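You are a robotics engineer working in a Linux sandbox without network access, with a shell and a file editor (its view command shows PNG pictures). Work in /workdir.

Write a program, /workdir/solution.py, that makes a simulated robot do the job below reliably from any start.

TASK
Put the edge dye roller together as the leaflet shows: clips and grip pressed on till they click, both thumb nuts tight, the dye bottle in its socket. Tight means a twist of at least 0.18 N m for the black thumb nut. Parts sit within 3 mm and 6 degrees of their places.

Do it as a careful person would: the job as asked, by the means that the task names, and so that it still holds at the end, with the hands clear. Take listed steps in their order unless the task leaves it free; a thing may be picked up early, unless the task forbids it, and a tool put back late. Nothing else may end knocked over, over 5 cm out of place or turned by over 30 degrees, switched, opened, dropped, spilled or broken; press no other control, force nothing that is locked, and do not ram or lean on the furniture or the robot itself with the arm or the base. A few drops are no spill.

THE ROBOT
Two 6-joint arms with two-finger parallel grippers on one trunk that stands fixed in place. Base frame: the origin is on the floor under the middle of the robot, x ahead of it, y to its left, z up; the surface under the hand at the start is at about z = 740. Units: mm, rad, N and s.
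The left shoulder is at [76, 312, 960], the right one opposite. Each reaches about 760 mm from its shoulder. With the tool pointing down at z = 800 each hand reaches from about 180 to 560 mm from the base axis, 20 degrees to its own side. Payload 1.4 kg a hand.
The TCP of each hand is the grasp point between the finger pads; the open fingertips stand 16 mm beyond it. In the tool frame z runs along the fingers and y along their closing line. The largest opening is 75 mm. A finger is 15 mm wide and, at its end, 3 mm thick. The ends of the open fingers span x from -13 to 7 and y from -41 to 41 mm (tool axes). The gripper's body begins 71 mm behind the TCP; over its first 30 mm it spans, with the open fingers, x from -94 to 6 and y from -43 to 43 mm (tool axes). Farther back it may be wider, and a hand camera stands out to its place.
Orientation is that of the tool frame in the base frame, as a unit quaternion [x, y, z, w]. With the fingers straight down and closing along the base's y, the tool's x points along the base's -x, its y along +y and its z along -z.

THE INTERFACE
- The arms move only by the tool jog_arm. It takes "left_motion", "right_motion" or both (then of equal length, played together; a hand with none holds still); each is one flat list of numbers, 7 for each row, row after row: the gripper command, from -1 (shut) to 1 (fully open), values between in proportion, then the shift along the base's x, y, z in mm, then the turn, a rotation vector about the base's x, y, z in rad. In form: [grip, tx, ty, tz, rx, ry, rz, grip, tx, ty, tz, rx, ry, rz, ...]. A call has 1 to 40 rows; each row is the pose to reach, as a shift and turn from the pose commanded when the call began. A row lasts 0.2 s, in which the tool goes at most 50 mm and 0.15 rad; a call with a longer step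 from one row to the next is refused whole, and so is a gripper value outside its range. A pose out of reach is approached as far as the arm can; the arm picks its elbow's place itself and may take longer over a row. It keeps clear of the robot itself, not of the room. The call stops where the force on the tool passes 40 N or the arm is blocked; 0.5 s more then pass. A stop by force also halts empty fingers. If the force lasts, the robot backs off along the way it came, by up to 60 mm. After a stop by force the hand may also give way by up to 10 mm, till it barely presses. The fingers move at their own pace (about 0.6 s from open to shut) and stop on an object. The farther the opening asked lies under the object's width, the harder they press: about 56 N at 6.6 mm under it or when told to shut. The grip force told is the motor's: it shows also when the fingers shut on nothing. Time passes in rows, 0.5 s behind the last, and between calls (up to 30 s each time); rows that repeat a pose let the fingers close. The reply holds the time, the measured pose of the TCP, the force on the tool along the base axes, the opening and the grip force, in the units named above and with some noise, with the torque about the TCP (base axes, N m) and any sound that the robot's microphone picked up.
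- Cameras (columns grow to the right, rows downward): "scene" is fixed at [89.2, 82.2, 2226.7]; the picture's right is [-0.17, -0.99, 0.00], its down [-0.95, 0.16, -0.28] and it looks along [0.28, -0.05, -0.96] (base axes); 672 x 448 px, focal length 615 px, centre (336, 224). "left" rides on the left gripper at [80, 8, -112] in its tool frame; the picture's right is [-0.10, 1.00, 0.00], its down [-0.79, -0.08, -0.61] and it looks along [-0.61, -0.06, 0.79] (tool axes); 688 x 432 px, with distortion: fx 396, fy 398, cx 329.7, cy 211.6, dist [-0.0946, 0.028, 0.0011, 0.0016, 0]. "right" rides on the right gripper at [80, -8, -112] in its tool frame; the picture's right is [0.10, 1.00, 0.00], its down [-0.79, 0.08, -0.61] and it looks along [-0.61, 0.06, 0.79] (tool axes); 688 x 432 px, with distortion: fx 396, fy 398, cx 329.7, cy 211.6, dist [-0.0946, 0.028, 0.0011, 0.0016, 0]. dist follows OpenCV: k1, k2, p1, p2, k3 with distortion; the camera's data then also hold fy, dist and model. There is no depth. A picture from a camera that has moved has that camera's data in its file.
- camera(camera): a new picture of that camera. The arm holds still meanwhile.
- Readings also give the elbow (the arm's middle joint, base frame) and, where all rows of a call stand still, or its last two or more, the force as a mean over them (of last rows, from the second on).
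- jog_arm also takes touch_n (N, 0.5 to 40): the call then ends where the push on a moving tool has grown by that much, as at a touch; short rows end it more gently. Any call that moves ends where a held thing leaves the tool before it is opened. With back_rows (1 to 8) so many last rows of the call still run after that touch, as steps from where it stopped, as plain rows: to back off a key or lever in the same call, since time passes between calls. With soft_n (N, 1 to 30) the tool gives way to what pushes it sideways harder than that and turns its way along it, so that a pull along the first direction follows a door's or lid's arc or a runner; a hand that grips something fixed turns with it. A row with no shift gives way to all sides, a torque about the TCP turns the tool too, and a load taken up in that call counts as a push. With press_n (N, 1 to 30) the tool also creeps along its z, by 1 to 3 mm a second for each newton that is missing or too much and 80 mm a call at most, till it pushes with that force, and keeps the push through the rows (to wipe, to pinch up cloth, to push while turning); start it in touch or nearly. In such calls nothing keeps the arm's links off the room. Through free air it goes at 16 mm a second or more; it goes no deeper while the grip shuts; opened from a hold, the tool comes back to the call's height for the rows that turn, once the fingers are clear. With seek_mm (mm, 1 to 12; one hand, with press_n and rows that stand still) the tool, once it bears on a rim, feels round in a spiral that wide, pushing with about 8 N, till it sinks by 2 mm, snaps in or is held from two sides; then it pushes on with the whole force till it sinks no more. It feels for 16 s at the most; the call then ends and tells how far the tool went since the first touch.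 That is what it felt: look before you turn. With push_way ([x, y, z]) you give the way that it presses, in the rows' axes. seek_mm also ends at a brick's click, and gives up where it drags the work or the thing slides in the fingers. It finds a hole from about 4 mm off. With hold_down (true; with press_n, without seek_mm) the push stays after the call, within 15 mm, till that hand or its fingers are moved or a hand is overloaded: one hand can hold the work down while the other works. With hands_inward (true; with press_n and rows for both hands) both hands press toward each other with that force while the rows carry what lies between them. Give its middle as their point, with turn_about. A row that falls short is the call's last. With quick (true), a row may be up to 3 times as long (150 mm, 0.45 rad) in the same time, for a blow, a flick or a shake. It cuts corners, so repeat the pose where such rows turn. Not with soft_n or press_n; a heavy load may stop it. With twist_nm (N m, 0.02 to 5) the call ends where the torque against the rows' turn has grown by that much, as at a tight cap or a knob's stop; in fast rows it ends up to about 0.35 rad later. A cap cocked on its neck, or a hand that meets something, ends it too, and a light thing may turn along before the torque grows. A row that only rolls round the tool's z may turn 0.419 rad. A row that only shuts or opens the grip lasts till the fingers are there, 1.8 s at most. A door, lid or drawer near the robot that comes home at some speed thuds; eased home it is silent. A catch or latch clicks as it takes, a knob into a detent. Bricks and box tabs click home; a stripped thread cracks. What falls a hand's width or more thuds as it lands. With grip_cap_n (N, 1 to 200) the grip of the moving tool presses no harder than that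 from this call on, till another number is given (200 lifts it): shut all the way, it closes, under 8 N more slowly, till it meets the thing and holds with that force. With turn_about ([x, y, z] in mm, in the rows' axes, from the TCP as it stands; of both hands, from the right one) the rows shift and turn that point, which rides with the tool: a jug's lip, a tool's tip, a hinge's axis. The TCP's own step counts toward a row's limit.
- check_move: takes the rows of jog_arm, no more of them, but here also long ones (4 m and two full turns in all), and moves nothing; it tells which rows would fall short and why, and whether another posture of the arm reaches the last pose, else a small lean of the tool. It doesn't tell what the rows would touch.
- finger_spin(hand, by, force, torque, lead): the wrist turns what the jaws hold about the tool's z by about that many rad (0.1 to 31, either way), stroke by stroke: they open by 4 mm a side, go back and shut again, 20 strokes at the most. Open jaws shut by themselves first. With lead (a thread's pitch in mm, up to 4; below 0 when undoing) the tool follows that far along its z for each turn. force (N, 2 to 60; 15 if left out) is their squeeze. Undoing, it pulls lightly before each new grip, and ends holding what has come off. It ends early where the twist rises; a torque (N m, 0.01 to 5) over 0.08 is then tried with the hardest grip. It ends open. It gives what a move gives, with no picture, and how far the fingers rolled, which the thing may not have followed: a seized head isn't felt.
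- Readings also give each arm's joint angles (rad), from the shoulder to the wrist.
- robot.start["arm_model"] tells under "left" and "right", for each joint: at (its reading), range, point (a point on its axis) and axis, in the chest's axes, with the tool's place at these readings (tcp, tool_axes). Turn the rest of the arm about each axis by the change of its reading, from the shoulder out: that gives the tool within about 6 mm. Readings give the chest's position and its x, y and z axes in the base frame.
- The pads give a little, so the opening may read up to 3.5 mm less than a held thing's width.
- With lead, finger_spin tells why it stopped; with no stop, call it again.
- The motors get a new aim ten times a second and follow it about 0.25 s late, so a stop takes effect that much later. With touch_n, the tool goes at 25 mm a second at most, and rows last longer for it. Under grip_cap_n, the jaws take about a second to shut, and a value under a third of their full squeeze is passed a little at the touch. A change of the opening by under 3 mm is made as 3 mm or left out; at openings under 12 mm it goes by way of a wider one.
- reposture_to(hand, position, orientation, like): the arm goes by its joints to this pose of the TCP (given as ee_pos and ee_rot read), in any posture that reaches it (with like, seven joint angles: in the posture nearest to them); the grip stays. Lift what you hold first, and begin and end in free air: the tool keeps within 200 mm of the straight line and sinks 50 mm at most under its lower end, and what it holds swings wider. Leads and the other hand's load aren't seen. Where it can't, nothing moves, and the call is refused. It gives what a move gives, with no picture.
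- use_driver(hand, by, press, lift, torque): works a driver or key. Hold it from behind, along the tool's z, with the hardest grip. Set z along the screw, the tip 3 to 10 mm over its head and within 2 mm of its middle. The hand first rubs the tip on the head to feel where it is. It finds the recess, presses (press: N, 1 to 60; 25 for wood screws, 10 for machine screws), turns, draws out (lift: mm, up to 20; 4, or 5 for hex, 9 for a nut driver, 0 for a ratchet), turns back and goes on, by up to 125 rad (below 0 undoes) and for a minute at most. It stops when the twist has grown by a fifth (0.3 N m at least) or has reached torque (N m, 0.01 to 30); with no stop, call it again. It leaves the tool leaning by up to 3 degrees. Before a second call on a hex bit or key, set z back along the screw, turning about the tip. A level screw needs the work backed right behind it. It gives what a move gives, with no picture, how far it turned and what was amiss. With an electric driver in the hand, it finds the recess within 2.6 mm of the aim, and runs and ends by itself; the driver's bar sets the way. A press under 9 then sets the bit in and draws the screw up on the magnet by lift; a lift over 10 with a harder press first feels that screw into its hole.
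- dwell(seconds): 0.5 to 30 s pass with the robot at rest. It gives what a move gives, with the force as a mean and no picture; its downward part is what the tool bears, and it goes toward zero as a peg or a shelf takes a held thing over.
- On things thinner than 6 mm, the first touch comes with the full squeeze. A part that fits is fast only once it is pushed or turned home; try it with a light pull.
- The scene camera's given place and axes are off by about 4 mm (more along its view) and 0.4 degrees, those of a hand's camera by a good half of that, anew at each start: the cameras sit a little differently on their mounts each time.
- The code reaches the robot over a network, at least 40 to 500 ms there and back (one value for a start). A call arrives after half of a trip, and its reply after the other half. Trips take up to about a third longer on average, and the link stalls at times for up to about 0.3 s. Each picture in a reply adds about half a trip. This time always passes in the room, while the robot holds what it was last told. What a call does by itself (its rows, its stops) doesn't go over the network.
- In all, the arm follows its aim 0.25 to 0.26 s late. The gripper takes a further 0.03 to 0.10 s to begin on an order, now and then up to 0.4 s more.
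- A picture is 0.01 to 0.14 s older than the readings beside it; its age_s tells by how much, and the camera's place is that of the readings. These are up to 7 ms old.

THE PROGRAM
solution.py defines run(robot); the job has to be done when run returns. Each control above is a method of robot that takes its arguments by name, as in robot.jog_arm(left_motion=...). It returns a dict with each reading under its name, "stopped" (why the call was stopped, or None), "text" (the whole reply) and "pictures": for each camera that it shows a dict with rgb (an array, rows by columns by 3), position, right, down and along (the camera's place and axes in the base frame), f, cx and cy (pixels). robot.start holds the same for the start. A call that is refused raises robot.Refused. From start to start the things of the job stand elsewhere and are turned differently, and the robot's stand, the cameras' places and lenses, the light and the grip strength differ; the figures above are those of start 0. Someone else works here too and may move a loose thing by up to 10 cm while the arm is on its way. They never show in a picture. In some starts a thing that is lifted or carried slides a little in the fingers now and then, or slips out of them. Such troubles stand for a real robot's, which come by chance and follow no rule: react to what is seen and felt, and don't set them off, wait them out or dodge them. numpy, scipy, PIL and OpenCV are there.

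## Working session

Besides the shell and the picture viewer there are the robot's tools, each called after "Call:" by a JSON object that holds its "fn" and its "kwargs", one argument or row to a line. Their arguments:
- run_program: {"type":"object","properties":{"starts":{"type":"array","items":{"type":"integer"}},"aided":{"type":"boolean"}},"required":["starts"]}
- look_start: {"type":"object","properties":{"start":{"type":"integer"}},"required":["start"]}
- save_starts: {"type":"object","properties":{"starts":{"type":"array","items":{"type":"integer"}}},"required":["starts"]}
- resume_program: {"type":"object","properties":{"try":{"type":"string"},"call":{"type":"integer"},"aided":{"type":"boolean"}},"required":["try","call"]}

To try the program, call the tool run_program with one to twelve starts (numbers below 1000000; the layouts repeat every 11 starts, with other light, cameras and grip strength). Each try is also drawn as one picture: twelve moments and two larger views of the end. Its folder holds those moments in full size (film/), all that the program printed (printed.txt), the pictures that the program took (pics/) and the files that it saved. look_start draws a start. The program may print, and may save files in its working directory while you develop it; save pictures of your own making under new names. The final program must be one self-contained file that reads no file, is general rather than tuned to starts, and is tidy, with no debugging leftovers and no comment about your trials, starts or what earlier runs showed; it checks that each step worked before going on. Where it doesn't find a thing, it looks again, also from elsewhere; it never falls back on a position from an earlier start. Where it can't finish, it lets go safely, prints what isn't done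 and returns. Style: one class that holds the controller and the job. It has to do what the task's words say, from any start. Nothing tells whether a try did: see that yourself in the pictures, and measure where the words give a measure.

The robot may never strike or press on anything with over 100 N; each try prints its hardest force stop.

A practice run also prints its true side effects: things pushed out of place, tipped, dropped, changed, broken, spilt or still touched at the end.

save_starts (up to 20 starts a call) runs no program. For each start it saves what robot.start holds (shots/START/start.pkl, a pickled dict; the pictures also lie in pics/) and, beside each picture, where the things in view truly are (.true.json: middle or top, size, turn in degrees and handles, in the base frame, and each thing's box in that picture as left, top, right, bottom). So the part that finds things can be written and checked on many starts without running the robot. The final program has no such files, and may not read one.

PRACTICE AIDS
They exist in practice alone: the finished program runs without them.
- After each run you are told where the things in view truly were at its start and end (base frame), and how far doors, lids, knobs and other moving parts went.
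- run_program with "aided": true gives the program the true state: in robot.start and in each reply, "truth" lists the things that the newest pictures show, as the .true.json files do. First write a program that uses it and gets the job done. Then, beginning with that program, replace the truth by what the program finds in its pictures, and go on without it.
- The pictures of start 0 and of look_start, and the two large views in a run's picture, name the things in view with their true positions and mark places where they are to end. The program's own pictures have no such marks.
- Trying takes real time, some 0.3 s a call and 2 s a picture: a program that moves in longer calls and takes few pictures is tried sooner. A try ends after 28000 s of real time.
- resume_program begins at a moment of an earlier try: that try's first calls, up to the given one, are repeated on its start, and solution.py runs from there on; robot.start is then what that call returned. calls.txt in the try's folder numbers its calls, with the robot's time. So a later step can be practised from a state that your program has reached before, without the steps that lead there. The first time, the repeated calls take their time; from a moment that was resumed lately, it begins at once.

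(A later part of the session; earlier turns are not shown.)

```bash
cd /workdir && for s in 4; do echo == $s; grep -v '^       pic' runs/013_start$s/log.txt | cut -c1-200 | grep -v -e recognise -e '^       ' -e FOUND| head -120; done
```

```text
== 4
[27 78s] PICK plate (413.0 -413.4 761.1)(-6.8 0.1 -0.1) right seat 0 cost 1.9 w 58 z (0.38 -0.05 -0.92) x (-0.92 0.11 -0.38) -> z (0.38 0.00 -0.93) x (-0.93 -0.00 -0.38)
[40 99s] held open 57.5 vs plan (0.9 0.0 0.7)(-0.1 0.3 0.1)
[48 114s] lined up plate 0 (-0.7 0.2 24.0)(-0.1 0.1 0.1) 0 F (-2.5 -2.1 -3.6) lag (-0.6 -0.0 0.1)
[49 117s] feel plate 0 (1.1 -0.0 14.6)(0.1 0.1 -0.0) 15.0 0.0 F (1.1 0.9 -3.5) lag (1.0 0.0 -0.4)
[50 119s] feel plate 0 (-0.5 0.1 5.8)(-0.1 0.1 0.0) 7.6 0.0 F (-1.9 -1.1 -3.6) lag (-0.5 0.2 -1.9)
[51 121s] feel plate 0 (0.4 0.8 1.5)(0.2 -0.2 -0.1) -1.2 0.0 F (-4.2 -1.7 -3.9) lag (0.4 0.8 2.8)
[52 124s] feel plate 0 (0.0 0.2 0.9)(0.2 -0.2 -0.0) -3 0.7 F (3.2 2.0 -1.1) lag (1.8 1.1 7.3)
[53 124s] looked plate 0 (0.1 -0.3 0.7)(0.2 -0.1 0.1) 0.9 F (3.2 2.0 -1.1) lag (1.6 0.7 7.1)
[59 131s] released plate 0 (-0.4 -0.5 0.7)(-0.3 0.0 0.0) 0.85 0.85
[59 131s] PICK fence (405.0 -489.1 759.7)(-6.4 -0.5 -0.6) right seat 0 cost 1.7 w 5 z (0.50 -0.07 -0.86) x (-0.86 0.09 -0.51) -> z (0.50 0.00 -0.87) x (-0.87 -0.00 -0.50)
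[69 148s] held open 3.9 vs plan (0.1 -0.1 0.1)(-0.1 0.3 0.3)
[73 156s] lined up fence 0 (-1.1 -0.3 17.2)(-0.4 0.1 0.1) 0 F (-0.8 0.0 -0.5) lag (-1.0 -0.2 -0.2)
[74 159s] feel fence 0 (2.3 1.0 13.1)(0.4 -0.7 0.0) 10.0 0.0 F (0.0 1.1 0.0) lag (1.9 0.8 3.0)
[75 161s] feel fence 0 (1.4 2.2 12.5)(0.2 -0.4 0.1) 7.1 0.8 F (-6.1 -4.5 1.0) lag (3.7 3.4 9.7)
[76 163s] feel fence 0 (2.5 0.6 13.1)(0.2 -0.6 -0.0) 6.5 1.0 F (1.8 1.5 1.2) lag (5.3 2.1 11.8)
[77 163s] looked fence 0 (1.5 1.8 13.6)(0.2 -0.6 0.2) 14.6 F (1.8 1.5 1.2) lag (4.9 2.1 11.8)
[80 168s] lined up fence 0 (0.0 -0.3 18.4)(-0.1 -0.1 -0.2) 1 F (-5.7 -3.7 -0.4) lag (-0.5 0.5 0.3)
[81 171s] feel fence 0 (1.5 0.5 12.4)(0.1 -0.3 -0.1) 10.0 0.0 F (0.6 0.4 0.1) lag (1.3 0.5 2.5)
[82 173s] feel fence 0 (0.1 0.3 5.3)(-0.1 0.3 0.0) 6.4 0.6 F (-0.2 -0.7 0.2) lag (2.0 1.3 2.0)
[83 175s] feel fence 0 (1.3 1.1 1.0)(0.2 -0.3 0.0) -1.7 0.0 F (2.2 0.5 -0.2) lag (1.1 1.0 2.7)
[84 177s] feel fence 0 (0.5 0.8 0.1)(0.1 -0.1 0.1) -3 0.7 F (0.0 0.0 -0.7) lag (2.6 1.8 6.6)
[85 177s] looked fence 0 (0.7 0.7 0.3)(0.2 -0.1 0.1) 0.5 F (0.0 0.0 -0.7) lag (2.2 1.7 7.0)
[91 185s] released fence 0 (0.3 0.5 -0.1)(-0.2 -0.0 0.2) 0.76 0.74
[91 185s] PICK nut (403.3 -159.0 740.2)(0.0 -0.1 -0.0) right seat 0 cost 1.4 w 27 z (0.04 -0.13 -0.99) x (0.26 -0.96 0.13) -> z (-0.04 0.13 -0.99) x (-0.26 0.96 0.13)
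[106 210s] held open 26.0 vs plan (1.5 0.0 0.5)(-0.1 -0.0 -0.0)
[114 225s] lined up nut 0 (0.8 -0.9 14.4)(0.1 -0.0 -0.0) 0 F (-1.2 0.2 -0.8) lag (0.4 -0.7 -0.2)
[115 228s] feel nut 0 (2.0 1.1 12.0)(0.5 -0.4 -0.0) 6.0 0.0 F (-4.9 -1.9 1.0) lag (1.9 0.8 5.9)
[116 230s] feel nut 0 (2.0 1.0 12.0)(0.6 -0.5 -0.0) 6.0 1.0 F (-1.6 -1.4 1.8) lag (3.0 2.5 10.1)
[117 232s] feel nut 0 (2.4 0.7 12.3)(0.5 -0.6 -0.0) 6.0 1.0 F (2.9 0.7 3.3) lag (3.4 2.3 10.3)
[118 232s] looked nut 0 (2.5 0.5 12.2)(0.6 -0.6 -0.0) 12.4 F (2.9 0.7 3.3) lag (3.5 1.8 10.2)
[121 236s] lined up nut 0 (0.8 -0.8 14.3)(0.1 0.0 -0.0) 1 F (-0.3 0.4 -0.4) lag (0.3 -0.6 0.2)
[122 239s] feel nut 0 (2.7 1.4 11.8)(0.3 -0.3 -0.0) 6.0 0.0 F (-1.8 -0.6 0.2) lag (2.5 1.1 5.7)
[123 241s] feel nut 0 (2.3 1.7 12.0)(0.5 -0.6 -0.0) 5.8 1.0 F (3.8 1.0 3.4) lag (3.3 3.2 10.2)
[124 243s] feel nut 0 (2.9 1.2 12.0)(0.5 -0.6 -0.0) 6.0 1.0 F (3.7 1.3 3.6) lag (3.9 2.8 10.1)
[125 243s] looked nut 0 (3.1 0.5 12.2)(0.2 -0.8 -0.0) 12.4 F (3.7 1.3 3.6) lag (3.9 1.8 10.3)
[131 251s] lined up nut 0 (0.1 -0.4 14.6)(0.1 -0.2 -0.0) 2 F (-2.5 -0.6 -1.5) lag (0.2 -0.9 0.4)
[132 254s] feel nut 0 (0.4 1.9 8.2)(0.5 -0.2 -0.0) 6.0 0.0 F (3.4 2.8 1.4) lag (0.3 1.8 2.1)
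[133 256s] feel nut 0 (0.4 2.1 7.9)(0.7 -0.2 -0.0) 2.2 0.5 F (1.2 0.9 3.3) lag (0.8 2.6 7.6)
[134 259s] feel nut 0 (0.5 1.3 7.2)(0.5 -0.2 -0.0) 0.9 2.3 F (1.4 2.4 3.4) lag (3.3 5.3 15.7)
[135 259s] looked nut 0 (0.2 1.2 7.8)(0.2 -0.4 -0.0) 7.9 F (1.4 2.4 3.4) lag (3.2 4.9 15.9)
[135 259s] first turn nut 0 (0.2 1.2 7.8)(0.2 -0.4 -0.0) 6 F (1.4 2.4 3.4) lag (3.2 4.9 15.9)
[137 260s] turned nut 0 (0.2 1.4 8.1)(0.4 -0.5 -0.0) F (3.0 1.7 3.0) lag (2.8 4.1 8.8)
[143 268s] free nut 0 (0.0 1.0 8.9)(-0.0 -0.3 -0.0)
[143 268s] strokes nut 0 (0.0 1.0 8.9)(-0.0 -0.0 -0.0) 300 105 7.5
[160 302s] stroke nut 0 (0.3 -0.8 7.8)(0.4 0.4 -0.0) 0 26.6 lag [-0.4  2.1  0.2] [0.4 0.4 0.2] T [ 0.15 -0.45  0.02] [-0.7 -0.1  1.4]
[166 318s] stroke nut 0 (0.4 -0.7 7.1)(0.5 0.5 -0.0) 1 26.6 lag [-0.5  2.4 -1.7] [0.7 0.4 0.5] T [-0.11  0.14  0.04] [4.  3.2 0.5]
[171 334s] stroke nut 0 (0.4 -0.7 7.1)(0.5 0.5 -0.0) 2 26.6 lag [-0.1  1.7 -3.1] [0.3 0.9 0.7] T [ 0.05 -0.34  0.09] [0.1 0.1 0.7]
[176 350s] stroke nut 0 (0.4 -0.7 7.1)(0.5 0.5 -0.0) 3 26.6 lag [-0.6  1.5 -3.2] [0.3 0.8 0.5] T [ 0.42 -0.67  0.06] [-1.  -0.9 -1.4]
[182 365s] stroke nut 0 (0.4 -0.7 5.6)(0.7 0.6 -0.0) 4 26.6 lag [-0.1  0.9 -1.6] [0.2 0.4 0.2] T [-0.05 -0.11  0.02] [ 0.8  0.3 -0.6]
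[187 381s] stroke nut 0 (0.4 -0.7 5.6)(0.7 0.6 -0.0) 5 26.5 lag [-0.6  2.9 -2.6] [0.5 0.6 0.3] T [ 0.17 -0.11  0.03] [2.5 0.8 1.2]
[192 396s] stroke nut 0 (0.4 -0.7 5.6)(0.7 0.6 -0.0) 6 26.7 lag [ 0.1  1.8 -1.4] [0.5 0.6 0.4] T [-0.06 -0.08  0.05] [1.6 1.4 2. ]
[198 411s] stroke nut 0 (0.5 -0.7 4.1)(0.8 0.7 -0.0) 7 26.3 lag [-1.1  3.1 -1.2] [0.5 0.5 0.3] T [ 0.09 -0.15  0.04] [-0.1  1.2 -0.5]
[203 426s] stroke nut 0 (0.5 -0.7 4.1)(0.8 0.7 -0.0) 8 26.7 lag [-1.1  2.9 -3.2] [0.5 0.9 0.5] T [-0.08  0.26  0.07] [0.7 0.5 0.1]
[208 442s] stroke nut 0 (0.5 -0.7 4.1)(0.8 0.7 -0.0) 9 26.3 lag [ 0.4  2.5 -1.5] [0.5 0.6 0.8] T [ 0.26 -0.48 -0.01] [3.4 2.6 0.2]
[214 458s] stroke nut 0 (0.5 -0.7 2.4)(0.8 0.8 -0.0) 10 26.7 lag [-0.7  2.3  0.2] [0.2 0.3 0.7] T [ 0.08 -0.02  0.07] [4.  2.5 1.5]
[219 474s] stroke nut 0 (0.5 -0.7 2.4)(0.8 0.8 -0.0) 11 26.5 lag [ 0.1  1.  -1.8] [-0.6  0.2  3.2] T [ 0.14 -0.2   0.52] [ 5.8  2.5 -0.2]
[224 489s] stroke nut 0 (0.5 -0.7 2.4)(0.8 0.8 -0.0) 12 26.7 lag [ 0.3  1.1 -2.3] [-0.6  0.1  3. ] T [ 0.08 -0.06  0.43] [ 2.8 -0.4  3.5]
[230 505s] stroke nut 0 (0.4 -0.7 1.8)(0.9 0.9 -0.0) 13 26.7 lag [-0.1  1.6 -1.4] [-0.2 -0.1  4. ] T [-0.09  0.1   0.66] [2.  0.3 2.7]
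[235 518s]    !! stopped in row 14 (right hand): the held thing left the tool; the commanded pose is now the measured one
[235 518s] stroke nut 0 (0.4 -0.7 1.8)(0.9 0.9 -0.0) 14 26.7 lag [20.7 13.2 -0.6] [ -2.4  -5.7 101.7] T [ 0.02 -0.02  0.01] [-0.4 -0.4  1.1]
[238 523s] LOST nut was missed
[242 528s] PICK nut (463.5 -21.9 817.3)(-60.0 -0.1 1.1) right seat 0 cost 1.5 w 27 z (0.11 -0.08 -0.99) x (0.70 -0.70 0.14) -> z (-0.04 0.13 -0.99) x (-0.26 0.96 0.13)
[258 554s] held open 26.2 vs plan (-0.3 -0.0 0.9)(-0.3 1.9 -0.0)
[259 559s]    !! stopped in row 16 (right hand): the held thing left the tool; the commanded pose is now the measured one
[262 566s] LOST nut has slipped out
[266 574s] PICK nut (463.5 -22.0 817.4)(-45.0 -1.0 1.1) right seat 0 cost 1.5 w 27 z (0.12 -0.09 -0.99) x (0.70 -0.70 0.15) -> z (-0.04 0.13 -0.99) x (-0.26 0.96 0.13)
[279 596s] held open 26.3 vs plan (0.1 -0.0 -0.4)(-0.3 1.8 -0.0)
[280 601s]    !! stopped in row 15 (right hand): the held thing left the tool; the commanded pose is now the measured one
[283 608s] LOST nut has slipped out
[287 615s] PICK nut (463.6 -22.1 817.4)(-45.0 -1.4 1.0) right seat 0 cost 1.5 w 27 z (0.12 -0.10 -0.99) x (0.70 -0.70 0.16) -> z (-0.04 0.13 -0.99) x (-0.26 0.96 0.13)
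[297 634s] held open 26.3 vs plan (-0.9 0.0 1.1)(-0.2 1.4 -0.0)
[298 642s]    !! stopped in row 30 (right hand): the held thing left the tool; the commanded pose is now the measured one
[301 646s] LOST nut has slipped out
[305 653s] PICK nut (463.9 -21.8 816.9)(0.2 -1.2 -0.0) right seat 0 cost 1.5 w 27 z (0.11 -0.09 -0.99) x (0.70 -0.70 0.15) -> z (-0.04 0.13 -0.99) x (-0.26 0.96 0.13)
[318 676s] held open 26.3 vs plan (0.0 -0.0 0.5)(-0.3 1.5 -0.0)
[319 680s]    !! stopped in row 16 (right hand): the held thing left the tool; the commanded pose is now the measured one
[322 688s] LOST nut has slipped out
[326 695s] PICK nut (463.8 -21.7 816.7)(0.2 -0.7 0.3) right seat 0 cost 1.5 w 27 z (0.24 0.14 -0.96) x (-0.83 -0.48 -0.27) -> z (0.22 0.13 -0.97) x (-0.84 -0.49 -0.26)
[340 717s] held open 26.6 vs plan (0.1 0.0 1.3)(0.0 -1.4 -0.0)
[345 724s] lined up nut 0 (-0.8 -0.4 0.7)(-0.9 0.8 0.0) 0 F (1.1 1.4 -5.8) lag (-0.1 0.0 -3.8)
[346 726s] feel nut 0 (0.0 -0.2 0.2)(-0.2 -0.3 -0.0) -3 0.0 F (0.2 0.8 -4.3) lag (-0.3 -0.0 2.9)
[347 726s] looked nut 0 (-0.2 0.0 0.6)(0.4 -1.2 -0.0) 0.9 F (0.2 0.8 -4.3) lag (-0.4 -0.4 3.2)
[347 726s] first turn nut 0 (-0.2 0.0 0.6)(0.4 -1.2 -0.0) 108 F (0.2 0.8 -4.3) lag (-0.4 -0.4 3.2)
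[349 731s] turned nut 0 (0.1 -0.6 0.2)(-1.6 0.5 0.0) F (-7.7 -5.6 -6.9) lag (1.3 -2.1 7.1)
[355 740s] free nut 0 (-0.2 -0.1 0.7)(-1.3 -0.0 0.0)
[355 740s] strokes nut 0 (-0.2 -0.1 0.7)(-0.0 0.0 0.0) 300 105 7.5
[371 773s] stroke nut 0 (0.4 -0.8 1.5)(0.2 0.3 0.0) 0 26.5 lag [ 0.6 -0.2 -0. ] [-0.6 -1.2  5.2] T [-0.59  0.48  0.85] [6.1 3.7 2.3]
[378 782s] released nut 0 (0.5 -0.1 1.1)(-1.3 -1.3 0.0) 0.60 0.58
[378 782s] PICK nut (379.3 -61.8 739.9)(0.0 -0.0 -0.1) right seat 1 cost 2.2 w 27 z (0.30 0.53 -0.79) x (-0.40 -0.69 -0.61) -> z (0.53 0.31 -0.79) x (-0.69 -0.40 -0.61)
[389 801s] held open 26.7 vs plan (-0.2 0.0 -0.5)(0.0 -2.0 -0.0)
[397 814s] lined up nut 1 (-0.4 -0.8 14.5)(-0.1 -0.0 0.0) 0 F (-1.2 -0.6 -0.3) lag (-0.5 -0.4 0.3)
[398 817s] feel nut 1 (2.1 1.9 9.3)(0.2 -0.3 -0.0) 6.0 0.0 F (-2.1 -1.7 0.8) lag (1.9 1.7 3.5)
[399 817s] Traceback (most recent call last):
  File "<string>", line 66, in go
  File "solution.py", line 11, in <lambda>
    elif st in (4,3,5): j.go(lambda:part([PLATE,FENCE,NUT],(BOTTLE,NUT)),1000)
  File "solution.py", line 9, in part
    while j.loose(sort): j.install(sort)
  File "/workdir/src/e_job.py", line 793, in install
    self.insert(thing, move)
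    ~~~~~~~~~~~^^^^^^^^^^^^^
  File "/workdir/src/e_job.py", line 686, in insert
    self.feel_in(thing, move)
    ~~~~~~~~~~~~^^^^^^^^^^^^^
  File "/workdir/src/e_job.py", line 656, in feel_in
    self.creep(arm, self.entering(thing, move, height), pace=1.5, sway=1.3 + 0.4 * stuck, push=sort.way * force)
    ~~~~~~~~~~^^^^^^^^^^^^^^^^^^^^^^^^^^^^^^^^^^^^^^^^^^^^^^^^^^^^^^^^^^^^^^^^^^^^^^^^^^^^^^^^^^^^^^^^^^^^^^^^^^
  File "/workdir/src/e_job.py", line 170, in creep
    return self.send(arm, [nudged(nudged(start, gap(end, start) * min(1, (k + 1) / count)),
  File "/workdir/src/e_job.py", line 145, in send
    self.reply = self.robot.jog_arm(**{arm.name + '_motion': motion}, **options)
  File "<string>", line 18, in f
    nap()
    ~~~^^
  File "/workdir/dev/lib.py", line 5, in h
```

```bash
cd /workdir && for s in 7 9; do echo == $s; grep -v '^       pic' runs/013_start$s/log.txt | cut -c1-170 | grep -v -e recognise -e '^       ' -e FOUND -e '^  ' | head -78; done
```

```text
== 7
[24 68s] PICK nut (527.7 -495.0 740.1)(0.0 -0.1 -0.0) right seat 0 cost 2.2 w 27 z (0.59 0.16 -0.79) x (-0.77 -0.21 -0.61) -> z (0.43 0.43 -0.80) x (-0.56 -0.56 -0.61)
[36 89s] held open 26.6 vs plan (-0.8 0.0 -0.2)(0.0 0.4 -0.0)
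[41 101s] lined up nut 0 (-0.1 -0.1 15.3)(-0.1 -0.1 0.0) 0 F (4.0 2.6 -0.2) lag (0.6 -0.6 0.3)
[42 104s] feel nut 0 (2.7 3.4 11.5)(0.7 -0.8 -0.0) 6.0 0.0 F (-2.1 -2.0 0.4) lag (2.3 3.1 5.5)
[43 106s] feel nut 0 (3.1 2.9 11.5)(0.7 -0.8 -0.0) 5.5 1.0 F (0.7 1.5 0.6) lag (6.2 5.5 12.9)
[44 108s] feel nut 0 (3.8 2.6 11.4)(0.8 -0.8 -0.0) 5.5 1.0 F (0.6 1.7 3.7) lag (6.9 5.2 12.8)
[45 108s] looked nut 0 (5.0 3.4 11.0)(1.9 -2.2 -0.0) 11.7 F (0.6 1.7 3.7) lag (7.0 4.8 12.7)
[45 108s] first turn nut 0 (5.0 3.4 11.0)(1.9 -2.2 -0.0) 54 F (0.6 1.7 3.7) lag (7.0 4.8 12.7)
[47 111s] turned nut 0 (6.9 -3.9 11.1)(-0.7 -2.4 0.0) F (2.0 0.6 -0.1) lag (5.6 2.7 12.8)
[49 114s]    !! heard: thud
[53 120s] free nut 0 (6.8 -3.9 11.0)(-0.7 -2.4 0.0)
[53 120s] strokes nut 0 (6.8 -3.9 11.0)(-0.0 -0.0 0.0) 285 165 75.0
[55 126s] LOST nut is not where it was
[60 142s] PICK nut (734.4 -214.1 739.8)(0.0 -0.1 -0.1) right seat 0 cost 4.2 w 27 z (0.79 -0.00 -0.61) x (-0.61 -0.00 -0.79) -> z (0.40 0.69 -0.61) x (-0.31 -0.53 -0.79)
[80 185s] held open 26.6 vs plan (-0.6 0.1 1.7)(-0.1 -0.6 0.1)
[85 195s] lined up nut 0 (-1.0 -0.3 13.3)(0.1 0.1 -0.0) 0 F (-1.5 -0.8 -0.4) lag (-0.1 -0.7 -0.7)
[86 198s] feel nut 0 (1.2 1.7 9.7)(0.6 -0.4 -0.0) 6.0 0.0 F (-0.4 -0.1 -0.5) lag (1.0 1.2 3.7)
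[87 201s] feel nut 0 (0.7 2.0 6.0)(0.5 -0.4 -0.0) 3.7 1.0 F (2.0 1.2 0.6) lag (4.2 4.8 10.2)
[88 204s] feel nut 0 (1.1 1.3 5.1)(0.6 -0.4 -0.0) -1.0 1.5 F (-2.4 -1.4 2.5) lag (6.6 5.7 18.0)
[89 208s] feel nut 0 (0.6 1.6 4.7)(0.9 -0.4 -0.0) -1.9 3.6 F (0.1 0.3 6.3) lag (14.3 12.7 34.2)
[90 208s] looked nut 0 (0.7 1.7 5.9)(0.6 -0.6 -0.0) 6.1 F (0.1 0.3 6.3) lag (14.5 12.3 33.9)
[90 208s] first turn nut 0 (0.7 1.7 5.9)(0.6 -0.6 -0.0) 78 F (0.1 0.3 6.3) lag (14.5 12.3 33.9)
[92 212s] turned nut 0 (1.5 -0.6 5.5)(-0.6 -1.6 -0.0) F (-4.7 -7.4 1.5) lag (5.4 2.8 14.2)
[98 220s] free nut 0 (0.4 -0.0 6.0)(0.6 -1.5 -0.0)
[98 220s] strokes nut 0 (0.4 -0.0 6.0)(-0.0 -0.0 -0.0) 285 165 67.5
[111 246s] stroke nut 0 (-0.1 -0.7 5.6)(0.0 -0.0 -0.0) 0 26.7 lag [-1.2  0.4  1.1] [-0.1 -0.   0.5] T [-0.11 -0.15  0.04] [-1.3 -4.5  0.1]
[117 258s] stroke nut 0 (-0.1 -0.7 5.2)(-0.1 0.1 0.0) 1 26.7 lag [ 0.9 -0.3  1.8] [ 0.3 -0.2  0. ] T [-0.07 -0.18  0.03] [-2.3 -4.3  0.1]
[122 269s] stroke nut 0 (-0.1 -0.7 5.2)(-0.1 0.1 0.0) 2 26.6 lag [ 1.1 -0.3  2. ] [ 0.3 -0.3  0.5] T [-0.23 -0.17  0.03] [ 0.7 -3.   0.5]
[127 281s] stroke nut 0 (-0.1 -0.7 5.2)(-0.1 0.1 0.0) 3 26.4 lag [ 1.2 -0.3  1.9] [ 0.1 -0.1  0.2] T [-0.12 -0.18  0.06] [-1.5 -4.3 -0.2]
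[133 293s] stroke nut 0 (-0.1 -0.7 4.3)(-0.3 0.1 0.0) 4 26.2 lag [ 1.1 -0.2  3.3] [ 0.4 -0.4  0.4] T [-0.03  0.    0.07] [-1.2 -5.7  1.1]
[138 304s] stroke nut 0 (-0.1 -0.7 4.3)(-0.3 0.1 0.0) 5 26.2 lag [ 0.6 -0.   2.5] [ 0.1 -0.1  0.2] T [-0.12 -0.19  0.03] [ 0.  -2.9 -0.1]
[143 316s] stroke nut 0 (-0.1 -0.7 4.3)(-0.3 0.1 0.0) 6 26.2 lag [ 0.7 -0.   2.1] [ 0.2 -0.2  0.1] T [-0.1  -0.14  0.03] [-1.  -3.6  0.3]
[149 328s] stroke nut 0 (-0.0 -0.7 3.2)(-0.5 0.1 0.0) 7 26.1 lag [ 1.3 -0.1  3.1] [ 0.2 -0.4  0.3] T [0.02 0.02 0.09] [-2.9 -6.3  1.1]
[154 339s] stroke nut 0 (-0.0 -0.7 3.2)(-0.5 0.1 0.0) 8 26.1 lag [ 0.5 -0.4  2.4] [ 0.2 -0.2  0.3] T [-0.2  -0.25  0.04] [-1.1 -3.1  0. ]
[159 351s] stroke nut 0 (-0.0 -0.7 3.2)(-0.5 0.1 0.0) 9 26.1 lag [ 1.2 -0.2  3.4] [ 0.1 -0.4  0.4] T [-0.16 -0.07  0.05] [ 3.5  1.7 -0.3]
[165 363s] stroke nut 0 (-0.0 -0.9 2.2)(-0.7 0.1 0.0) 10 25.9 lag [ 1.9 -0.7  3. ] [ 0.2 -0.3  0.1] T [-0.05 -0.25  0.12] [-3.2 -5.6  0.8]
[170 374s] stroke nut 0 (-0.0 -0.9 2.2)(-0.7 0.1 0.0) 11 25.9 lag [ 1.  -0.4  2.1] [ 0.2 -0.2  0.1] T [-0.16 -0.26  0.09] [-0.9 -3.3 -0.4]
[175 386s] stroke nut 0 (-0.0 -0.9 2.2)(-0.7 0.1 0.0) 12 25.9 lag [ 0.9 -0.2  2.9] [ 0.2 -0.2  0.1] T [-0.09 -0.24  0.06] [-1.9 -4.   0.3]
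[181 398s] stroke nut 0 (-0.1 -0.8 1.3)(-0.8 0.0 0.0) 13 25.9 lag [ 0.8 -0.3  3.2] [ 0.2 -0.4  0.3] T [-0.06 -0.03  0.1 ] [-1.5 -6.   2.1]
[186 410s] stroke nut 0 (-0.1 -0.8 1.3)(-0.8 0.0 0.0) 14 26.1 lag [ 0.4 -0.3  2.6] [ 0.2 -0.2  0.5] T [ 0.02 -0.23  0.09] [-2.  -3.7  0.9]
[191 421s] stroke nut 0 (-0.1 -0.8 1.3)(-0.8 0.0 0.0) 15 26.1 lag [ 1.5 -0.9  3.2] [ 0.1 -0.2  0.2] T [-0.17 -0.21  0.07] [-0.9 -5.4  1. ]
[197 433s] stroke nut 0 (0.1 -0.8 1.1)(-0.9 0.1 0.0) 16 25.9 lag [ 1.2 -0.3  2. ] [ 0.3 -0.3  0.2] T [-0.17 -0.18  0.05] [-0.8 -3.3  0.4]
[202 445s] stroke nut 0 (0.1 -0.8 1.1)(-0.9 0.1 0.0) 17 26.1 lag [11.6 -2.3  3.2] [1.3 0.1 1. ] T [-0.01 -0.12  0.71] [ 5.2 -4.5  0.1]
[207 457s] stroke nut 0 (0.1 -0.8 1.1)(-0.9 0.1 0.0) 18 26.6 lag [ 1.7 -0.1  2.4] [-0.2  0.9  1.6] T [0.27 0.   1.01] [-2.8 -8.   2.7]
[213 468s] stroke nut 0 (-0.0 -0.7 0.0)(-1.0 0.3 0.0) 19 26.6 lag [-1.4  0.4  3.8] [-0.8  1.4  2. ] T [0.31 0.04 0.81] [-2.6 -6.7  1.9]
[218 480s] stroke nut 0 (-0.0 -0.7 0.0)(-1.0 0.3 0.0) 20 26.6 lag [11.8 -2.1  3.2] [1.3 0.1 0.8] T [ 0.01 -0.12  0.98] [ 3.1 -7.2  0.4]
[223 492s] stroke nut 0 (-0.0 -0.7 0.0)(-1.0 0.3 0.0) 21 26.6 lag [11.4 -2.2  2. ] [1.  0.3 0.9] T [ 0.14 -0.12  0.97] [ 1.9 -8.3  0. ]
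[229 504s] stroke nut 0 (-0.0 -0.8 0.4)(-0.9 0.4 0.0) 22 26.6 lag [ 2.4 -0.2  3.3] [0.  0.8 1.5] T [ 0.04 -0.04  0.75] [ 0.5 -4.9  1. ]
[234 516s] stroke nut 0 (-0.0 -0.8 0.4)(-0.9 0.4 0.0) 23 26.6 lag [ 6.8 -1.1  1.8] [0.5 0.5 1.5] T [ 0.02 -0.07  0.92] [ 2.6 -5.7  0.8]
[239 527s] stroke nut 0 (-0.0 -0.8 0.4)(-0.9 0.4 0.0) 24 26.6 lag [11.1 -2.3  2.7] [1.3 0.2 1. ] T [-0.04 -0.06  0.8 ] [ 3.7 -4.1  0.6]
[245 539s] stroke nut 0 (-0.0 -0.9 -0.3)(-1.0 0.4 0.0) 25 26.6 lag [12.4 -2.4  3.7] [ 1.6 -0.2  0.8] T [ 0.02 -0.14  0.85] [ 3.8 -5.7 -0.2]
[250 551s] stroke nut 0 (-0.0 -0.9 -0.3)(-1.0 0.4 0.0) 26 26.6 lag [ 2.7 -0.2  2. ] [-0.   1.1  1.5] T [ 0.15 -0.12  0.92] [-2.1 -7.5  1.8]
[255 562s] stroke nut 0 (-0.0 -0.9 -0.3)(-1.0 0.4 0.0) 27 26.4 lag [11.4 -2.1  1.8] [1.4 0.1 1.2] T [-0.01 -0.05  1.04] [ 3.4 -6.4  0.7]
[261 574s] stroke nut 0 (-0.1 -0.9 0.4)(-1.0 0.4 0.0) 28 26.6 lag [ 7.7 -1.4  2.4] [0.8 0.6 1.6] T [0.04 0.06 0.78] [ 1.8 -4.3  1.2]
[266 586s] stroke nut 0 (-0.1 -0.9 0.4)(-1.0 0.4 0.0) 29 26.6 lag [ 2.7 -0.3  2.6] [0.1 1.1 1.6] T [ 0.08 -0.11  0.8 ] [ 0.4 -6.2  0.5]
[271 597s] stroke nut 0 (-0.1 -0.9 0.4)(-1.0 0.4 0.0) 30 26.6 lag [ 7.  -1.3  2.8] [0.2 0.7 1.5] T [ 0.1  -0.05  0.9 ] [ 1.9 -4.9  0.4]
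[277 609s] stroke nut 0 (-0.1 -0.8 0.6)(-1.0 0.3 0.0) 31 26.6 lag [ 6.9 -1.2  2.4] [0.6 0.5 1.6] T [ 0.04 -0.04  0.82] [ 2.8 -4.2  0. ]
[282 621s] stroke nut 0 (-0.1 -0.8 0.6)(-1.0 0.3 0.0) 32 26.6 lag [ 2.3 -0.2  2.4] [-0.1  1.   1.6] T [0.11 0.02 0.83] [-0.9 -5.2  2.2]
[287 632s] stroke nut 0 (-0.1 -0.8 0.6)(-1.0 0.3 0.0) 33 26.6 lag [ 2.5 -0.1  1.9] [-0.1  0.9  1.6] T [ 0.32 -0.14  0.89] [-1.8 -8.2  1.8]
[293 644s] stroke nut 0 (0.0 -0.9 0.6)(-1.0 0.3 0.0) 34 26.6 lag [ 7.  -1.   2.7] [0.3 0.7 1.1] T [ 0.2  -0.09  1.05] [ 0.4 -7.5  2.4]
[298 656s] stroke nut 0 (0.0 -0.9 0.6)(-1.0 0.3 0.0) 35 26.6 lag [12.9 -2.4  3.1] [ 1.6 -0.1  1. ] T [-0.04 -0.02  0.8 ] [ 4.4 -4.7  0.2]
[303 668s] stroke nut 0 (0.0 -0.9 0.6)(-1.0 0.3 0.0) 36 26.6 lag [11.8 -2.2  3.1] [1.3 0.1 0.7] T [ 0.01 -0.1   0.85] [ 6.9 -1.1  0.3]
[309 680s] stroke nut 0 (-0.0 -0.9 0.6)(-1.1 0.3 0.0) 37 26.6 lag [11.7 -2.2  2.5] [1.5 0.4 1.1] T [-0.04 -0.16  0.82] [ 3.3 -5.5  0.5]
[314 691s] stroke nut 0 (-0.0 -0.9 0.6)(-1.1 0.3 0.0) 38 26.6 lag [11.9 -2.1  2.2] [1.7 0.2 1. ] T [-0.18 -0.18  0.72] [ 5.7 -3.4  0.3]
[319 703s] stroke nut 0 (-0.0 -0.9 0.6)(-1.1 0.3 0.0) 39 26.6 lag [12.2 -2.1  1.8] [1.4 0.5 1.3] T [-0.09 -0.18  0.67] [ 4.6 -3.6 -0.1]
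[325 715s] stroke nut 0 (-0.1 -0.8 0.2)(-1.0 0.3 0.0) 40 26.6 lag [11.5 -2.2  2.6] [1.3 0.4 1.1] T [-0.03 -0.14  0.68] [ 3.7 -4.6  0.5]
[330 726s] stroke nut 0 (-0.1 -0.8 0.2)(-1.0 0.3 0.0) 41 26.6 lag [12.1 -2.2  2.5] [1.5 0.2 1. ] T [-0.03 -0.17  0.81] [ 4.5 -4.9 -1.4]
[335 738s] stroke nut 0 (-0.1 -0.8 0.2)(-1.0 0.3 0.0) 42 26.6 lag [13.5 -2.3  3.3] [1.8 0.1 1.1] T [ 0.   -0.09  0.74] [ 5.  -4.5 -0.1]
[341 750s] stroke nut 0 (-0.1 -0.9 0.5)(-1.0 0.4 0.0) 43 26.6 lag [ 7.2 -0.9  0.5] [0.6 1.  1.7] T [ 0.2  -0.13  1.05] [ 1.4 -6.5 -0.4]
[346 761s] stroke nut 0 (-0.1 -0.9 0.5)(-1.0 0.4 0.0) 44 26.6 lag [3.3 0.1 1.8] [0.  0.9 1.6] T [ 0.06 -0.01  0.82] [-0.5 -5.2  0.7]
[356 777s] released nut 0 (-0.2 -0.5 0.1)(1.3 0.3 -0.0) 0.59 0.58
[356 777s] PICK nut (560.4 53.7 764.5)(58.0 -0.0 89.9) left seat None cost 17.5 w 27 z (0.31 -0.46 -0.84) x (-0.80 0.35 -0.48) -> z (-0.00 -0.50 -0.87) x (-0.00 0.87 -0.5
[369 807s] held open 26.7 vs plan (-1.0 0.1 -2.3)(0.2 -0.0 0.3)
[383 834s] PICK nut (379.3 146.0 754.3)(114.1 -89.0 -24.2) left seat 1 cost 2.9 w 27 z (0.01 0.37 -0.93) x (-0.00 0.93 0.37) -> z (0.80 -0.46 -0.38) x (-0.33 0.19 -0.92)
[393 849s] held open 26.2 vs plan (-0.8 -0.1 0.8)(0.0 0.5 -0.0)
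[403 868s] Traceback (most recent call last):
SystemExit: WATCHDOG

== 9
[24 77s] PICK nut (350.4 -14.3 740.0)(0.0 -0.0 -0.1) left seat 0 cost 1.4 w 27 z (0.00 -0.00 -1.00) x (0.50 0.87 -0.00) -> z (-0.00 -0.00 -1.00) x (-0.26 -0.97 0.00)
[42 118s] held open 26.2 vs plan (-1.5 -0.1 0.3)(-0.1 2.5 0.0)
[46 131s] lined up nut 0 (1.0 -0.3 14.2)(0.4 0.2 -0.0) 0 F (-0.3 -0.2 -0.3) lag (0.6 -1.0 -0.1)
[47 135s] feel nut 0 (1.1 -1.6 11.4)(-0.2 -0.2 0.0) 6.0 0.0 F (2.4 -1.1 1.4) lag (0.9 -1.3 5.4)
[48 137s] feel nut 0 (1.3 -1.1 10.8)(-0.2 -0.3 0.0) 5.4 1.0 F (-0.3 0.0 2.2) lag (2.8 -2.5 9.1)
[49 139s] feel nut 0 (1.0 -1.7 10.8)(-0.3 -0.4 0.0) 4.8 1.0 F (1.5 0.4 2.5) lag (2.6 -3.1 9.7)
[50 139s] looked nut 0 (2.1 -2.5 11.3)(-1.1 -0.2 0.0) 11.6 F (1.5 0.4 2.5) lag (3.6 -4.0 9.6)
[50 139s] first turn nut 0 (2.1 -2.5 11.3)(-1.1 -0.2 0.0) 120 F (1.5 0.4 2.5) lag (3.6 -4.0 9.6)
[52 144s] turned nut 0 (-1.8 -0.2 9.9)(0.6 0.6 -0.0) F (-3.6 1.6 -1.8) lag (2.0 0.9 6.3)
[58 154s] free nut 0 (-1.8 0.9 9.4)(-0.2 1.6 0.0)
[58 154s] strokes nut 0 (-1.8 0.9 9.4)(-0.0 -0.0 0.0) 255 60 7.5
[73 186s] stroke nut 0 (0.1 -0.7 7.6)(0.6 -0.3 -0.0) 0 26.4 lag [-0.5 -0.9 -0.7] [-0.  -0.   0.9] T [-0.14 -0.03  0.06] [ 0.3 -0.1  1.8]
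[79 203s] stroke nut 0 (0.1 -0.6 7.0)(0.7 -0.3 -0.0) 1 26.8 lag [-0.4 -0.2 -3.2] [-0.2  0.4  0.7] T [-0.06  0.    0.07] [ 0.  -0.5  0.6]
[84 220s] stroke nut 0 (0.1 -0.6 7.0)(0.7 -0.3 -0.0) 2 26.4 lag [-0.   0.4 -3.5] [0.  0.5 0.7] T [-0.22 -0.34  0.05] [0.2 0.  1.4]
[89 236s] stroke nut 0 (0.1 -0.6 7.0)(0.7 -0.3 -0.0) 3 26.8 lag [-0.3 -0.2 -4.4] [0.2 0.4 0.9] T [-0.21 -0.45  0.03] [-0.1  0.4  1. ]
[95 253s] stroke nut 0 (0.0 -0.5 5.4)(0.8 -0.1 -0.0) 4 26.6 lag [-0.3 -0.2 -2.2] [0.2 0.3 0.9] T [-0.15 -0.17  0.02] [ 1.1 -0.6  0.3]
[100 270s] stroke nut 0 (0.0 -0.5 5.4)(0.8 -0.1 -0.0) 5 26.4 lag [-1.1  0.1 -4.5] [-0.   0.4  0.3] T [0.11 0.08 0.05] [-4.   1.6  0. ]
[105 286s] stroke nut 0 (0.0 -0.5 5.4)(0.8 -0.1 -0.0) 6 26.8 lag [-0.8  0.1 -4.3] [0.3 0.3 0.5] T [-0.3  -0.4   0.02] [-3.2  2.3 -1.3]
[111 303s] stroke nut 0 (0.0 -0.5 3.8)(0.8 -0.1 -0.0) 7 26.4 lag [ 0.2  0.4 -1.4] [-0.   0.4  0.9] T [ 0.05 -0.02  0.09] [ 4.1 -4.5  0.6]
[116 320s] stroke nut 0 (0.0 -0.5 3.8)(0.8 -0.1 -0.0) 8 26.8 lag [-0.6  1.  -4. ] [0.3 0.5 0.3] T [ 0.07 -0.1   0.02] [-4.   1.6  0.3]
[121 336s] stroke nut 0 (0.0 -0.5 3.8)(0.8 -0.1 -0.0) 9 26.2 lag [-0.5 -0.1 -4.9] [0.3 0.5 0.7] T [-0.16 -0.34  0.01] [-3.6  2.9 -1.2]
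[127 353s] stroke nut 0 (0.0 -0.5 2.1)(0.9 -0.0 -0.0) 10 27.0 lag [-0.5 -0.4 -2.7] [0.3 0.2 0.9] T [0.02 0.01 0.08] [ 0.9 -0.7  1.5]
[132 367s]    !! stopped in row 15 (left hand): the held thing left the tool; the commanded pose is now the measured one
[132 367s] stroke nut 0 (0.0 -0.5 2.1)(0.9 -0.0 -0.0) 11 26.2 lag [21.8 -9.  -0.5] [-5.8 -1.7 95.1] T [-0.02 -0.06 -0.04] [-0.9  1.8 -0.3]
[135 373s] LOST nut was missed
[139 378s] PICK nut (463.2 77.9 817.9)(-105.1 0.0 -0.7) left seat 0 cost 1.4 w 27 z (-0.01 0.00 -1.00) x (-0.26 -0.97 -0.00) -> z (-0.00 -0.00 -1.00) x (-0.26 -0.97 0.00)
[153 407s] held open 26.4 vs plan (-0.8 -0.1 0.3)(0.2 -0.7 0.0)
[158 415s] lined up nut 0 (0.1 -0.1 1.3)(0.7 0.5 -0.0) 0 F (-0.1 -1.7 -7.9) lag (0.8 -1.0 -4.5)
[159 418s] feel nut 0 (0.2 0.3 1.7)(0.3 -0.0 -0.0) -3 0.0 F (0.4 -2.4 -4.9) lag (0.2 0.2 4.4)
[160 420s] feel nut 0 (-0.1 0.4 1.1)(0.1 0.1 -0.0) -3 1.5 F (0.6 -0.3 -2.6) lag (2.6 -2.0 9.2)
[161 420s] looked nut 0 (0.2 -0.0 0.9)(0.7 0.0 -0.0) 1.1 F (0.6 -0.3 -2.6) lag (3.3 -2.9 9.0)
[161 420s] first turn nut 0 (0.2 -0.0 0.9)(0.7 0.0 -0.0) 120 F (0.6 -0.3 -2.6) lag (3.3 -2.9 9.0)
[162 424s]    !! stopped in row 12 (left hand): the held thing left the tool; the commanded pose is now the measured one
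[163 424s] LOST nut has slipped out
[167 432s] PICK nut (463.5 77.5 817.2)(0.1 0.0 -0.6) left seat 0 cost 1.4 w 27 z (-0.00 -0.01 -1.00) x (0.50 0.87 -0.01) -> z (-0.00 -0.00 -1.00) x (-0.26 -0.97 0.00)
[184 463s] held open 26.8 vs plan (-2.8 -0.0 2.1)(-0.6 1.4 -0.0)
[189 477s] lined up nut 0 (-0.3 -0.2 1.3)(-0.4 1.5 -0.0) 0 F (-0.2 -1.6 -8.0) lag (0.5 -0.9 -4.3)
[190 481s] feel nut 0 (-0.3 -0.6 1.7)(-0.2 0.1 0.0) -3 0.0 F (4.0 -1.1 -4.4) lag (-0.1 -0.4 4.5)
[191 483s] feel nut 0 (0.1 0.4 1.4)(0.1 -0.1 -0.0) -3 1.5 F (3.9 -2.7 -2.8) lag (3.0 -1.8 9.4)
[192 483s] looked nut 0 (0.0 -0.3 0.9)(-1.3 0.9 0.0) 1.2 F (3.9 -2.7 -2.8) lag (4.0 -2.6 9.1)
[192 483s] first turn nut 0 (0.0 -0.3 0.9)(-1.3 0.9 0.0) 120 F (3.9 -2.7 -2.8) lag (4.0 -2.6 9.1)
[194 489s] turned nut 0 (-0.4 0.5 0.3)(1.6 1.5 -0.0) F (-6.1 1.6 -4.0) lag (2.4 2.1 6.0)
[200 498s] free nut 0 (-0.1 1.1 1.1)(1.3 0.4 -0.0)
[200 498s] strokes nut 0 (-0.1 1.1 1.1)(-0.0 -0.0 0.0) 255 60 7.5
[213 529s] stroke nut 0 (0.2 -0.5 1.3)(0.3 -0.2 -0.0) 0 26.2 lag [-0.3  0.5 -0.1] [0.4 0.8 2.9] T [-0.08 -0.17  0.47] [-3.2  2.4 -0.1]
[219 543s]    !! stopped in row 11 (left hand): the held thing left the tool; the commanded pose is now the measured one
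[219 543s] stroke nut 0 (0.2 -0.5 1.1)(0.5 -0.2 -0.0) 1 26.4 lag [18.2  0.3  1.9] [ -3.7  -1.3 120. ] T [0.06 0.01 0.05] [ 0.5  0.9 -1. ]
[222 548s] LOST nut was missed
[226 554s] PICK nut (463.0 77.8 817.5)(-104.9 -0.4 0.2) left seat 0 cost 1.4 w 27 z (0.00 -0.01 -1.00) x (0.50 0.87 -0.01) -> z (-0.00 -0.00 -1.00) x (-0.26 -0.97 0.00)
[237 575s] held open 26.8 vs plan (-1.8 -0.0 1.1)(-0.5 1.6 -0.0)
[242 589s] lined up nut 0 (0.1 0.0 1.8)(0.7 0.8 -0.0) 0 F (-0.9 -0.8 -8.1) lag (0.6 -0.9 -4.2)
[243 592s] feel nut 0 (0.3 -0.2 1.9)(0.1 -0.1 -0.0) -3 0.0 F (3.8 -1.7 -5.1) lag (0.3 -0.4 4.7)
[244 595s] feel nut 0 (-1.0 0.3 1.2)(-0.1 -0.0 0.0) -3 1.6 F (-0.9 -0.1 -4.5) lag (2.0 -2.2 9.6)
[245 595s] looked nut 0 (0.2 -0.1 1.6)(0.7 -0.0 -0.0) 1.8 F (-0.9 -0.1 -4.5) lag (3.2 -2.9 9.7)
[245 595s] first turn nut 0 (0.2 -0.1 1.6)(0.7 -0.0 -0.0) 120 F (-0.9 -0.1 -4.5) lag (3.2 -2.9 9.7)
[247 601s] turned nut 0 (-0.5 0.6 0.5)(1.3 1.5 -0.0) F (-7.2 1.7 -6.1) lag (2.0 1.1 5.6)
[253 610s] free nut 0 (-0.3 0.6 1.1)(1.1 1.2 -0.0)
[253 610s] strokes nut 0 (-0.3 0.6 1.1)(-0.0 -0.0 0.0) 255 60 7.5
[265 639s] stroke nut 0 (0.2 -0.6 1.4)(0.2 -0.3 -0.0) 0 26.2 lag [-1.8 -3.7 -0.4] [-0.5  1.4  3. ] T [-0.14 -0.21  0.53] [ 0.  -0.5  0.3]
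[271 656s] stroke nut 0 (0.1 -0.6 1.1)(0.3 -0.3 -0.0) 1 26.4 lag [-0.7  0.6 -2. ] [0.2 0.9 2.9] T [-0.07 -0.19  0.56] [-4.6  2.  -0.1]
[276 672s] stroke nut 0 (0.1 -0.6 1.1)(0.3 -0.3 -0.0) 2 26.4 lag [-0.4 -0.2 -1.6] [0.1 1.  3.1] T [-0.13 -0.18  0.43] [-0.9  0.4  0. ]
[281 689s] stroke nut 0 (0.1 -0.6 1.1)(0.3 -0.3 -0.0) 3 26.4 lag [ 0.1  1.6 -2.3] [0.1 1.  2.9] T [-0.1  -0.17  0.51] [-3.1  1.3  0.9]
[287 706s] stroke nut 0 (0.1 -0.5 1.0)(0.5 -0.2 -0.0) 4 26.4 lag [ 0.3  0.1 -1.1] [0.4 0.6 3.4] T [-0.07 -0.15  0.51] [ 0.5 -0.7  1.7]
[292 719s]    !! stopped in row 11 (left hand): the held thing left the tool; the commanded pose is now the measured one
[292 719s] stroke nut 0 (0.1 -0.5 1.0)(0.5 -0.2 -0.0) 5 26.4 lag [18.2  1.1  1.1] [ -3.9  -1.6 120.9] T [0.05 0.03 0.05] [-1.5  1.8 -2. ]
[295 724s] LOST nut was missed
[299 730s] PICK nut (463.0 77.8 817.6)(-104.8 -0.5 0.7) left seat 0 cost 1.4 w 27 z (0.01 -0.01 -1.00) x (0.50 0.87 -0.00) -> z (-0.00 -0.00 -1.00) x (-0.26 -0.97 0.00)
[310 752s] held open 26.8 vs plan (-1.6 -0.0 -0.1)(-0.4 1.4 -0.0)
[315 766s] lined up nut 0 (-0.0 -0.2 1.9)(0.7 0.6 -0.0) 0 F (3.6 -1.8 -6.2) lag (0.7 -0.8 -4.3)
[316 769s] feel nut 0 (-0.0 0.4 1.9)(0.1 0.2 -0.0) -3 0.0 F (1.8 -1.3 -4.7) lag (0.0 0.4 4.6)
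[317 772s] feel nut 0 (0.0 0.5 1.4)(-0.2 -0.0 0.0) -3 1.6 F (-0.4 0.1 -1.2) lag (3.0 -1.9 9.8)
[318 772s] looked nut 0 (0.2 -0.0 1.3)(0.8 -0.0 -0.0) 1.5 F (-0.4 0.1 -1.2) lag (3.7 -2.8 9.7)
[318 772s] first turn nut 0 (0.2 -0.0 1.3)(0.8 -0.0 -0.0) 120 F (-0.4 0.1 -1.2) lag (3.7 -2.8 9.7)
[320 777s] turned nut 0 (-0.4 0.5 0.2)(1.1 1.7 -0.0) F (6.9 -3.6 -2.7) lag (1.9 1.0 5.7)
[326 787s] free nut 0 (-0.4 0.5 1.1)(0.6 0.8 -0.0)
[326 787s] strokes nut 0 (-0.4 0.5 1.1)(-0.0 -0.0 0.0) 255 60 7.5
[341 820s] stroke nut 0 (0.1 -0.5 1.4)(0.5 -0.1 -0.0) 0 26.2 lag [-0.3 -0.5  0.3] [-0.1  0.5  3.5] T [-0.06 -0.11  0.53] [ 0.8 -2.1  1.1]
[347 834s]    !! stopped in row 13 (left hand): the held thing left the tool; the commanded pose is now the measured one
```

```bash
cd /workdir && sed -n '/PICK plate/,/^\[52/p' runs/013_start3/log.txt | cut -c1-200; S=1.4 C=2 timeout 100 python dev/ov.py 013_start3 38 40 43 47
```

```text
[27 74s] PICK plate (442.5 -380.5 761.1)(-9.1 0.1 -0.1) right seat 0 cost 1.8 w 58 z (0.38 -0.06 -0.92) x (-0.91 0.15 -0.38) -> z (0.38 -0.00 -0.92) x (-0.92 0.00 -0.38)
       pic29 r roller :0.53(0.7 1.1 -0.7)0.6 fence:0.43(0.4 -1.5 -1.3)0.6 roller:0.72(-0.6 -1.0 -0.8)0.5 plate:0.85(-0.3 -1.1 -0.2)0.4
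       pic33 r roller :0.53(0.0 -0.4 0.5)0.1 fence:0.45(0.8 -0.5 -1.1)0.4 plate:0.81(0.1 0.0 -0.2)0.2
       pic35 r roller :0.54(-0.4 -0.4 0.1)0.1 fence:0.40(0.3 -0.3 -0.4)0.1 plate:0.77(0.1 0.1 -0.2)0.1
       pic38 r roller :0.47(0.4 -0.2 0.5)0.1 fence:0.47(0.5 0.0 -0.5)0.1 plate:0.77(0.1 -0.0 -0.1)0.5
[38 93s] held open 57.7 vs plan (0.1 0.1 0.8)(0.3 0.0 -0.4)
       pic40 r parts b:0.52(2.4 2.9 3.9)0.7 bottle:0.56(-0.4 0.4 1.3)0.2 wiper:0.49(0.3 0.8 0.2)0.7 plate:0.79(0.1 0.0 -6.8)0.8 base:0.52(1.6 0.8 -1.1)0.3
       pic43 r parts b:0.55(0.1 0.2 0.7)0.0 bottle:0.55(-0.4 0.1 0.7)0.1 wiper:0.53(0.1 0.3 0.0)0.3 plate:0.77(0.1 -0.0 -0.1)0.2 base:0.46(0.5 0.3 -0.4)0.1
[43 102s] lined up plate 0 (-0.4 -0.3 24.8)(0.1 0.3 -0.1) 0 F (-2.6 -1.3 -3.6) lag (-0.6 -0.2 1.1)
[44 104s] feel plate 0 (1.8 1.6 23.6)(0.7 -0.7 0.0) 15.0 0.0 F (2.2 1.2 0.6) lag (1.6 1.4 8.8)
[45 106s] feel plate 0 (2.1 1.6 23.7)(0.7 -0.8 0.0) 15.0 1.0 F (6.0 3.1 1.4) lag (4.4 2.8 13.8)
[46 108s] feel plate 0 (2.9 1.9 23.4)(0.8 -0.9 -0.2) 15.0 1.0 F (-1.7 -0.6 0.6) lag (5.2 3.0 13.4)
       pic47 r parts b:0.57(-0.0 -0.6 -0.7)0.1 bottle:0.56(-0.1 -0.1 0.2)0.0 wiper:0.56(0.2 0.2 -0.0)0.2 plate:0.78(-0.0 -0.0 -0.0)1.5 base:0.48(0.3 0.4 -0.3)0.1
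[47 108s] looked plate 0 (2.4 2.0 23.5)(1.0 0.6 -0.1) 24.9 F (-1.7 -0.6 0.6) lag (4.9 3.2 13.1)
       pic51 r parts b:0.52(0.0 -0.1 0.6)0.0 bottle:0.55(-0.3 0.0 0.4)0.1 wiper:0.60(0.1 0.2 -0.1)0.1 plate:0.79(0.1 0.0 -0.1)0.5 base:0.48(0.8 0.5 -0.5)0.1
[51 114s] lined up plate 0 (-0.0 0.3 24.0)(0.2 0.5 -0.2) 1 F (-4.1 -2.1 -3.5) lag (0.1 0.2 0.4)
[52 116s] feel plate 0 (1.0 1.2 23.7)(0.6 -0.5 -0.0) 15.0 0.0 F (4.7 1.9 1.0) lag (0.8 1.0 9.0)
```

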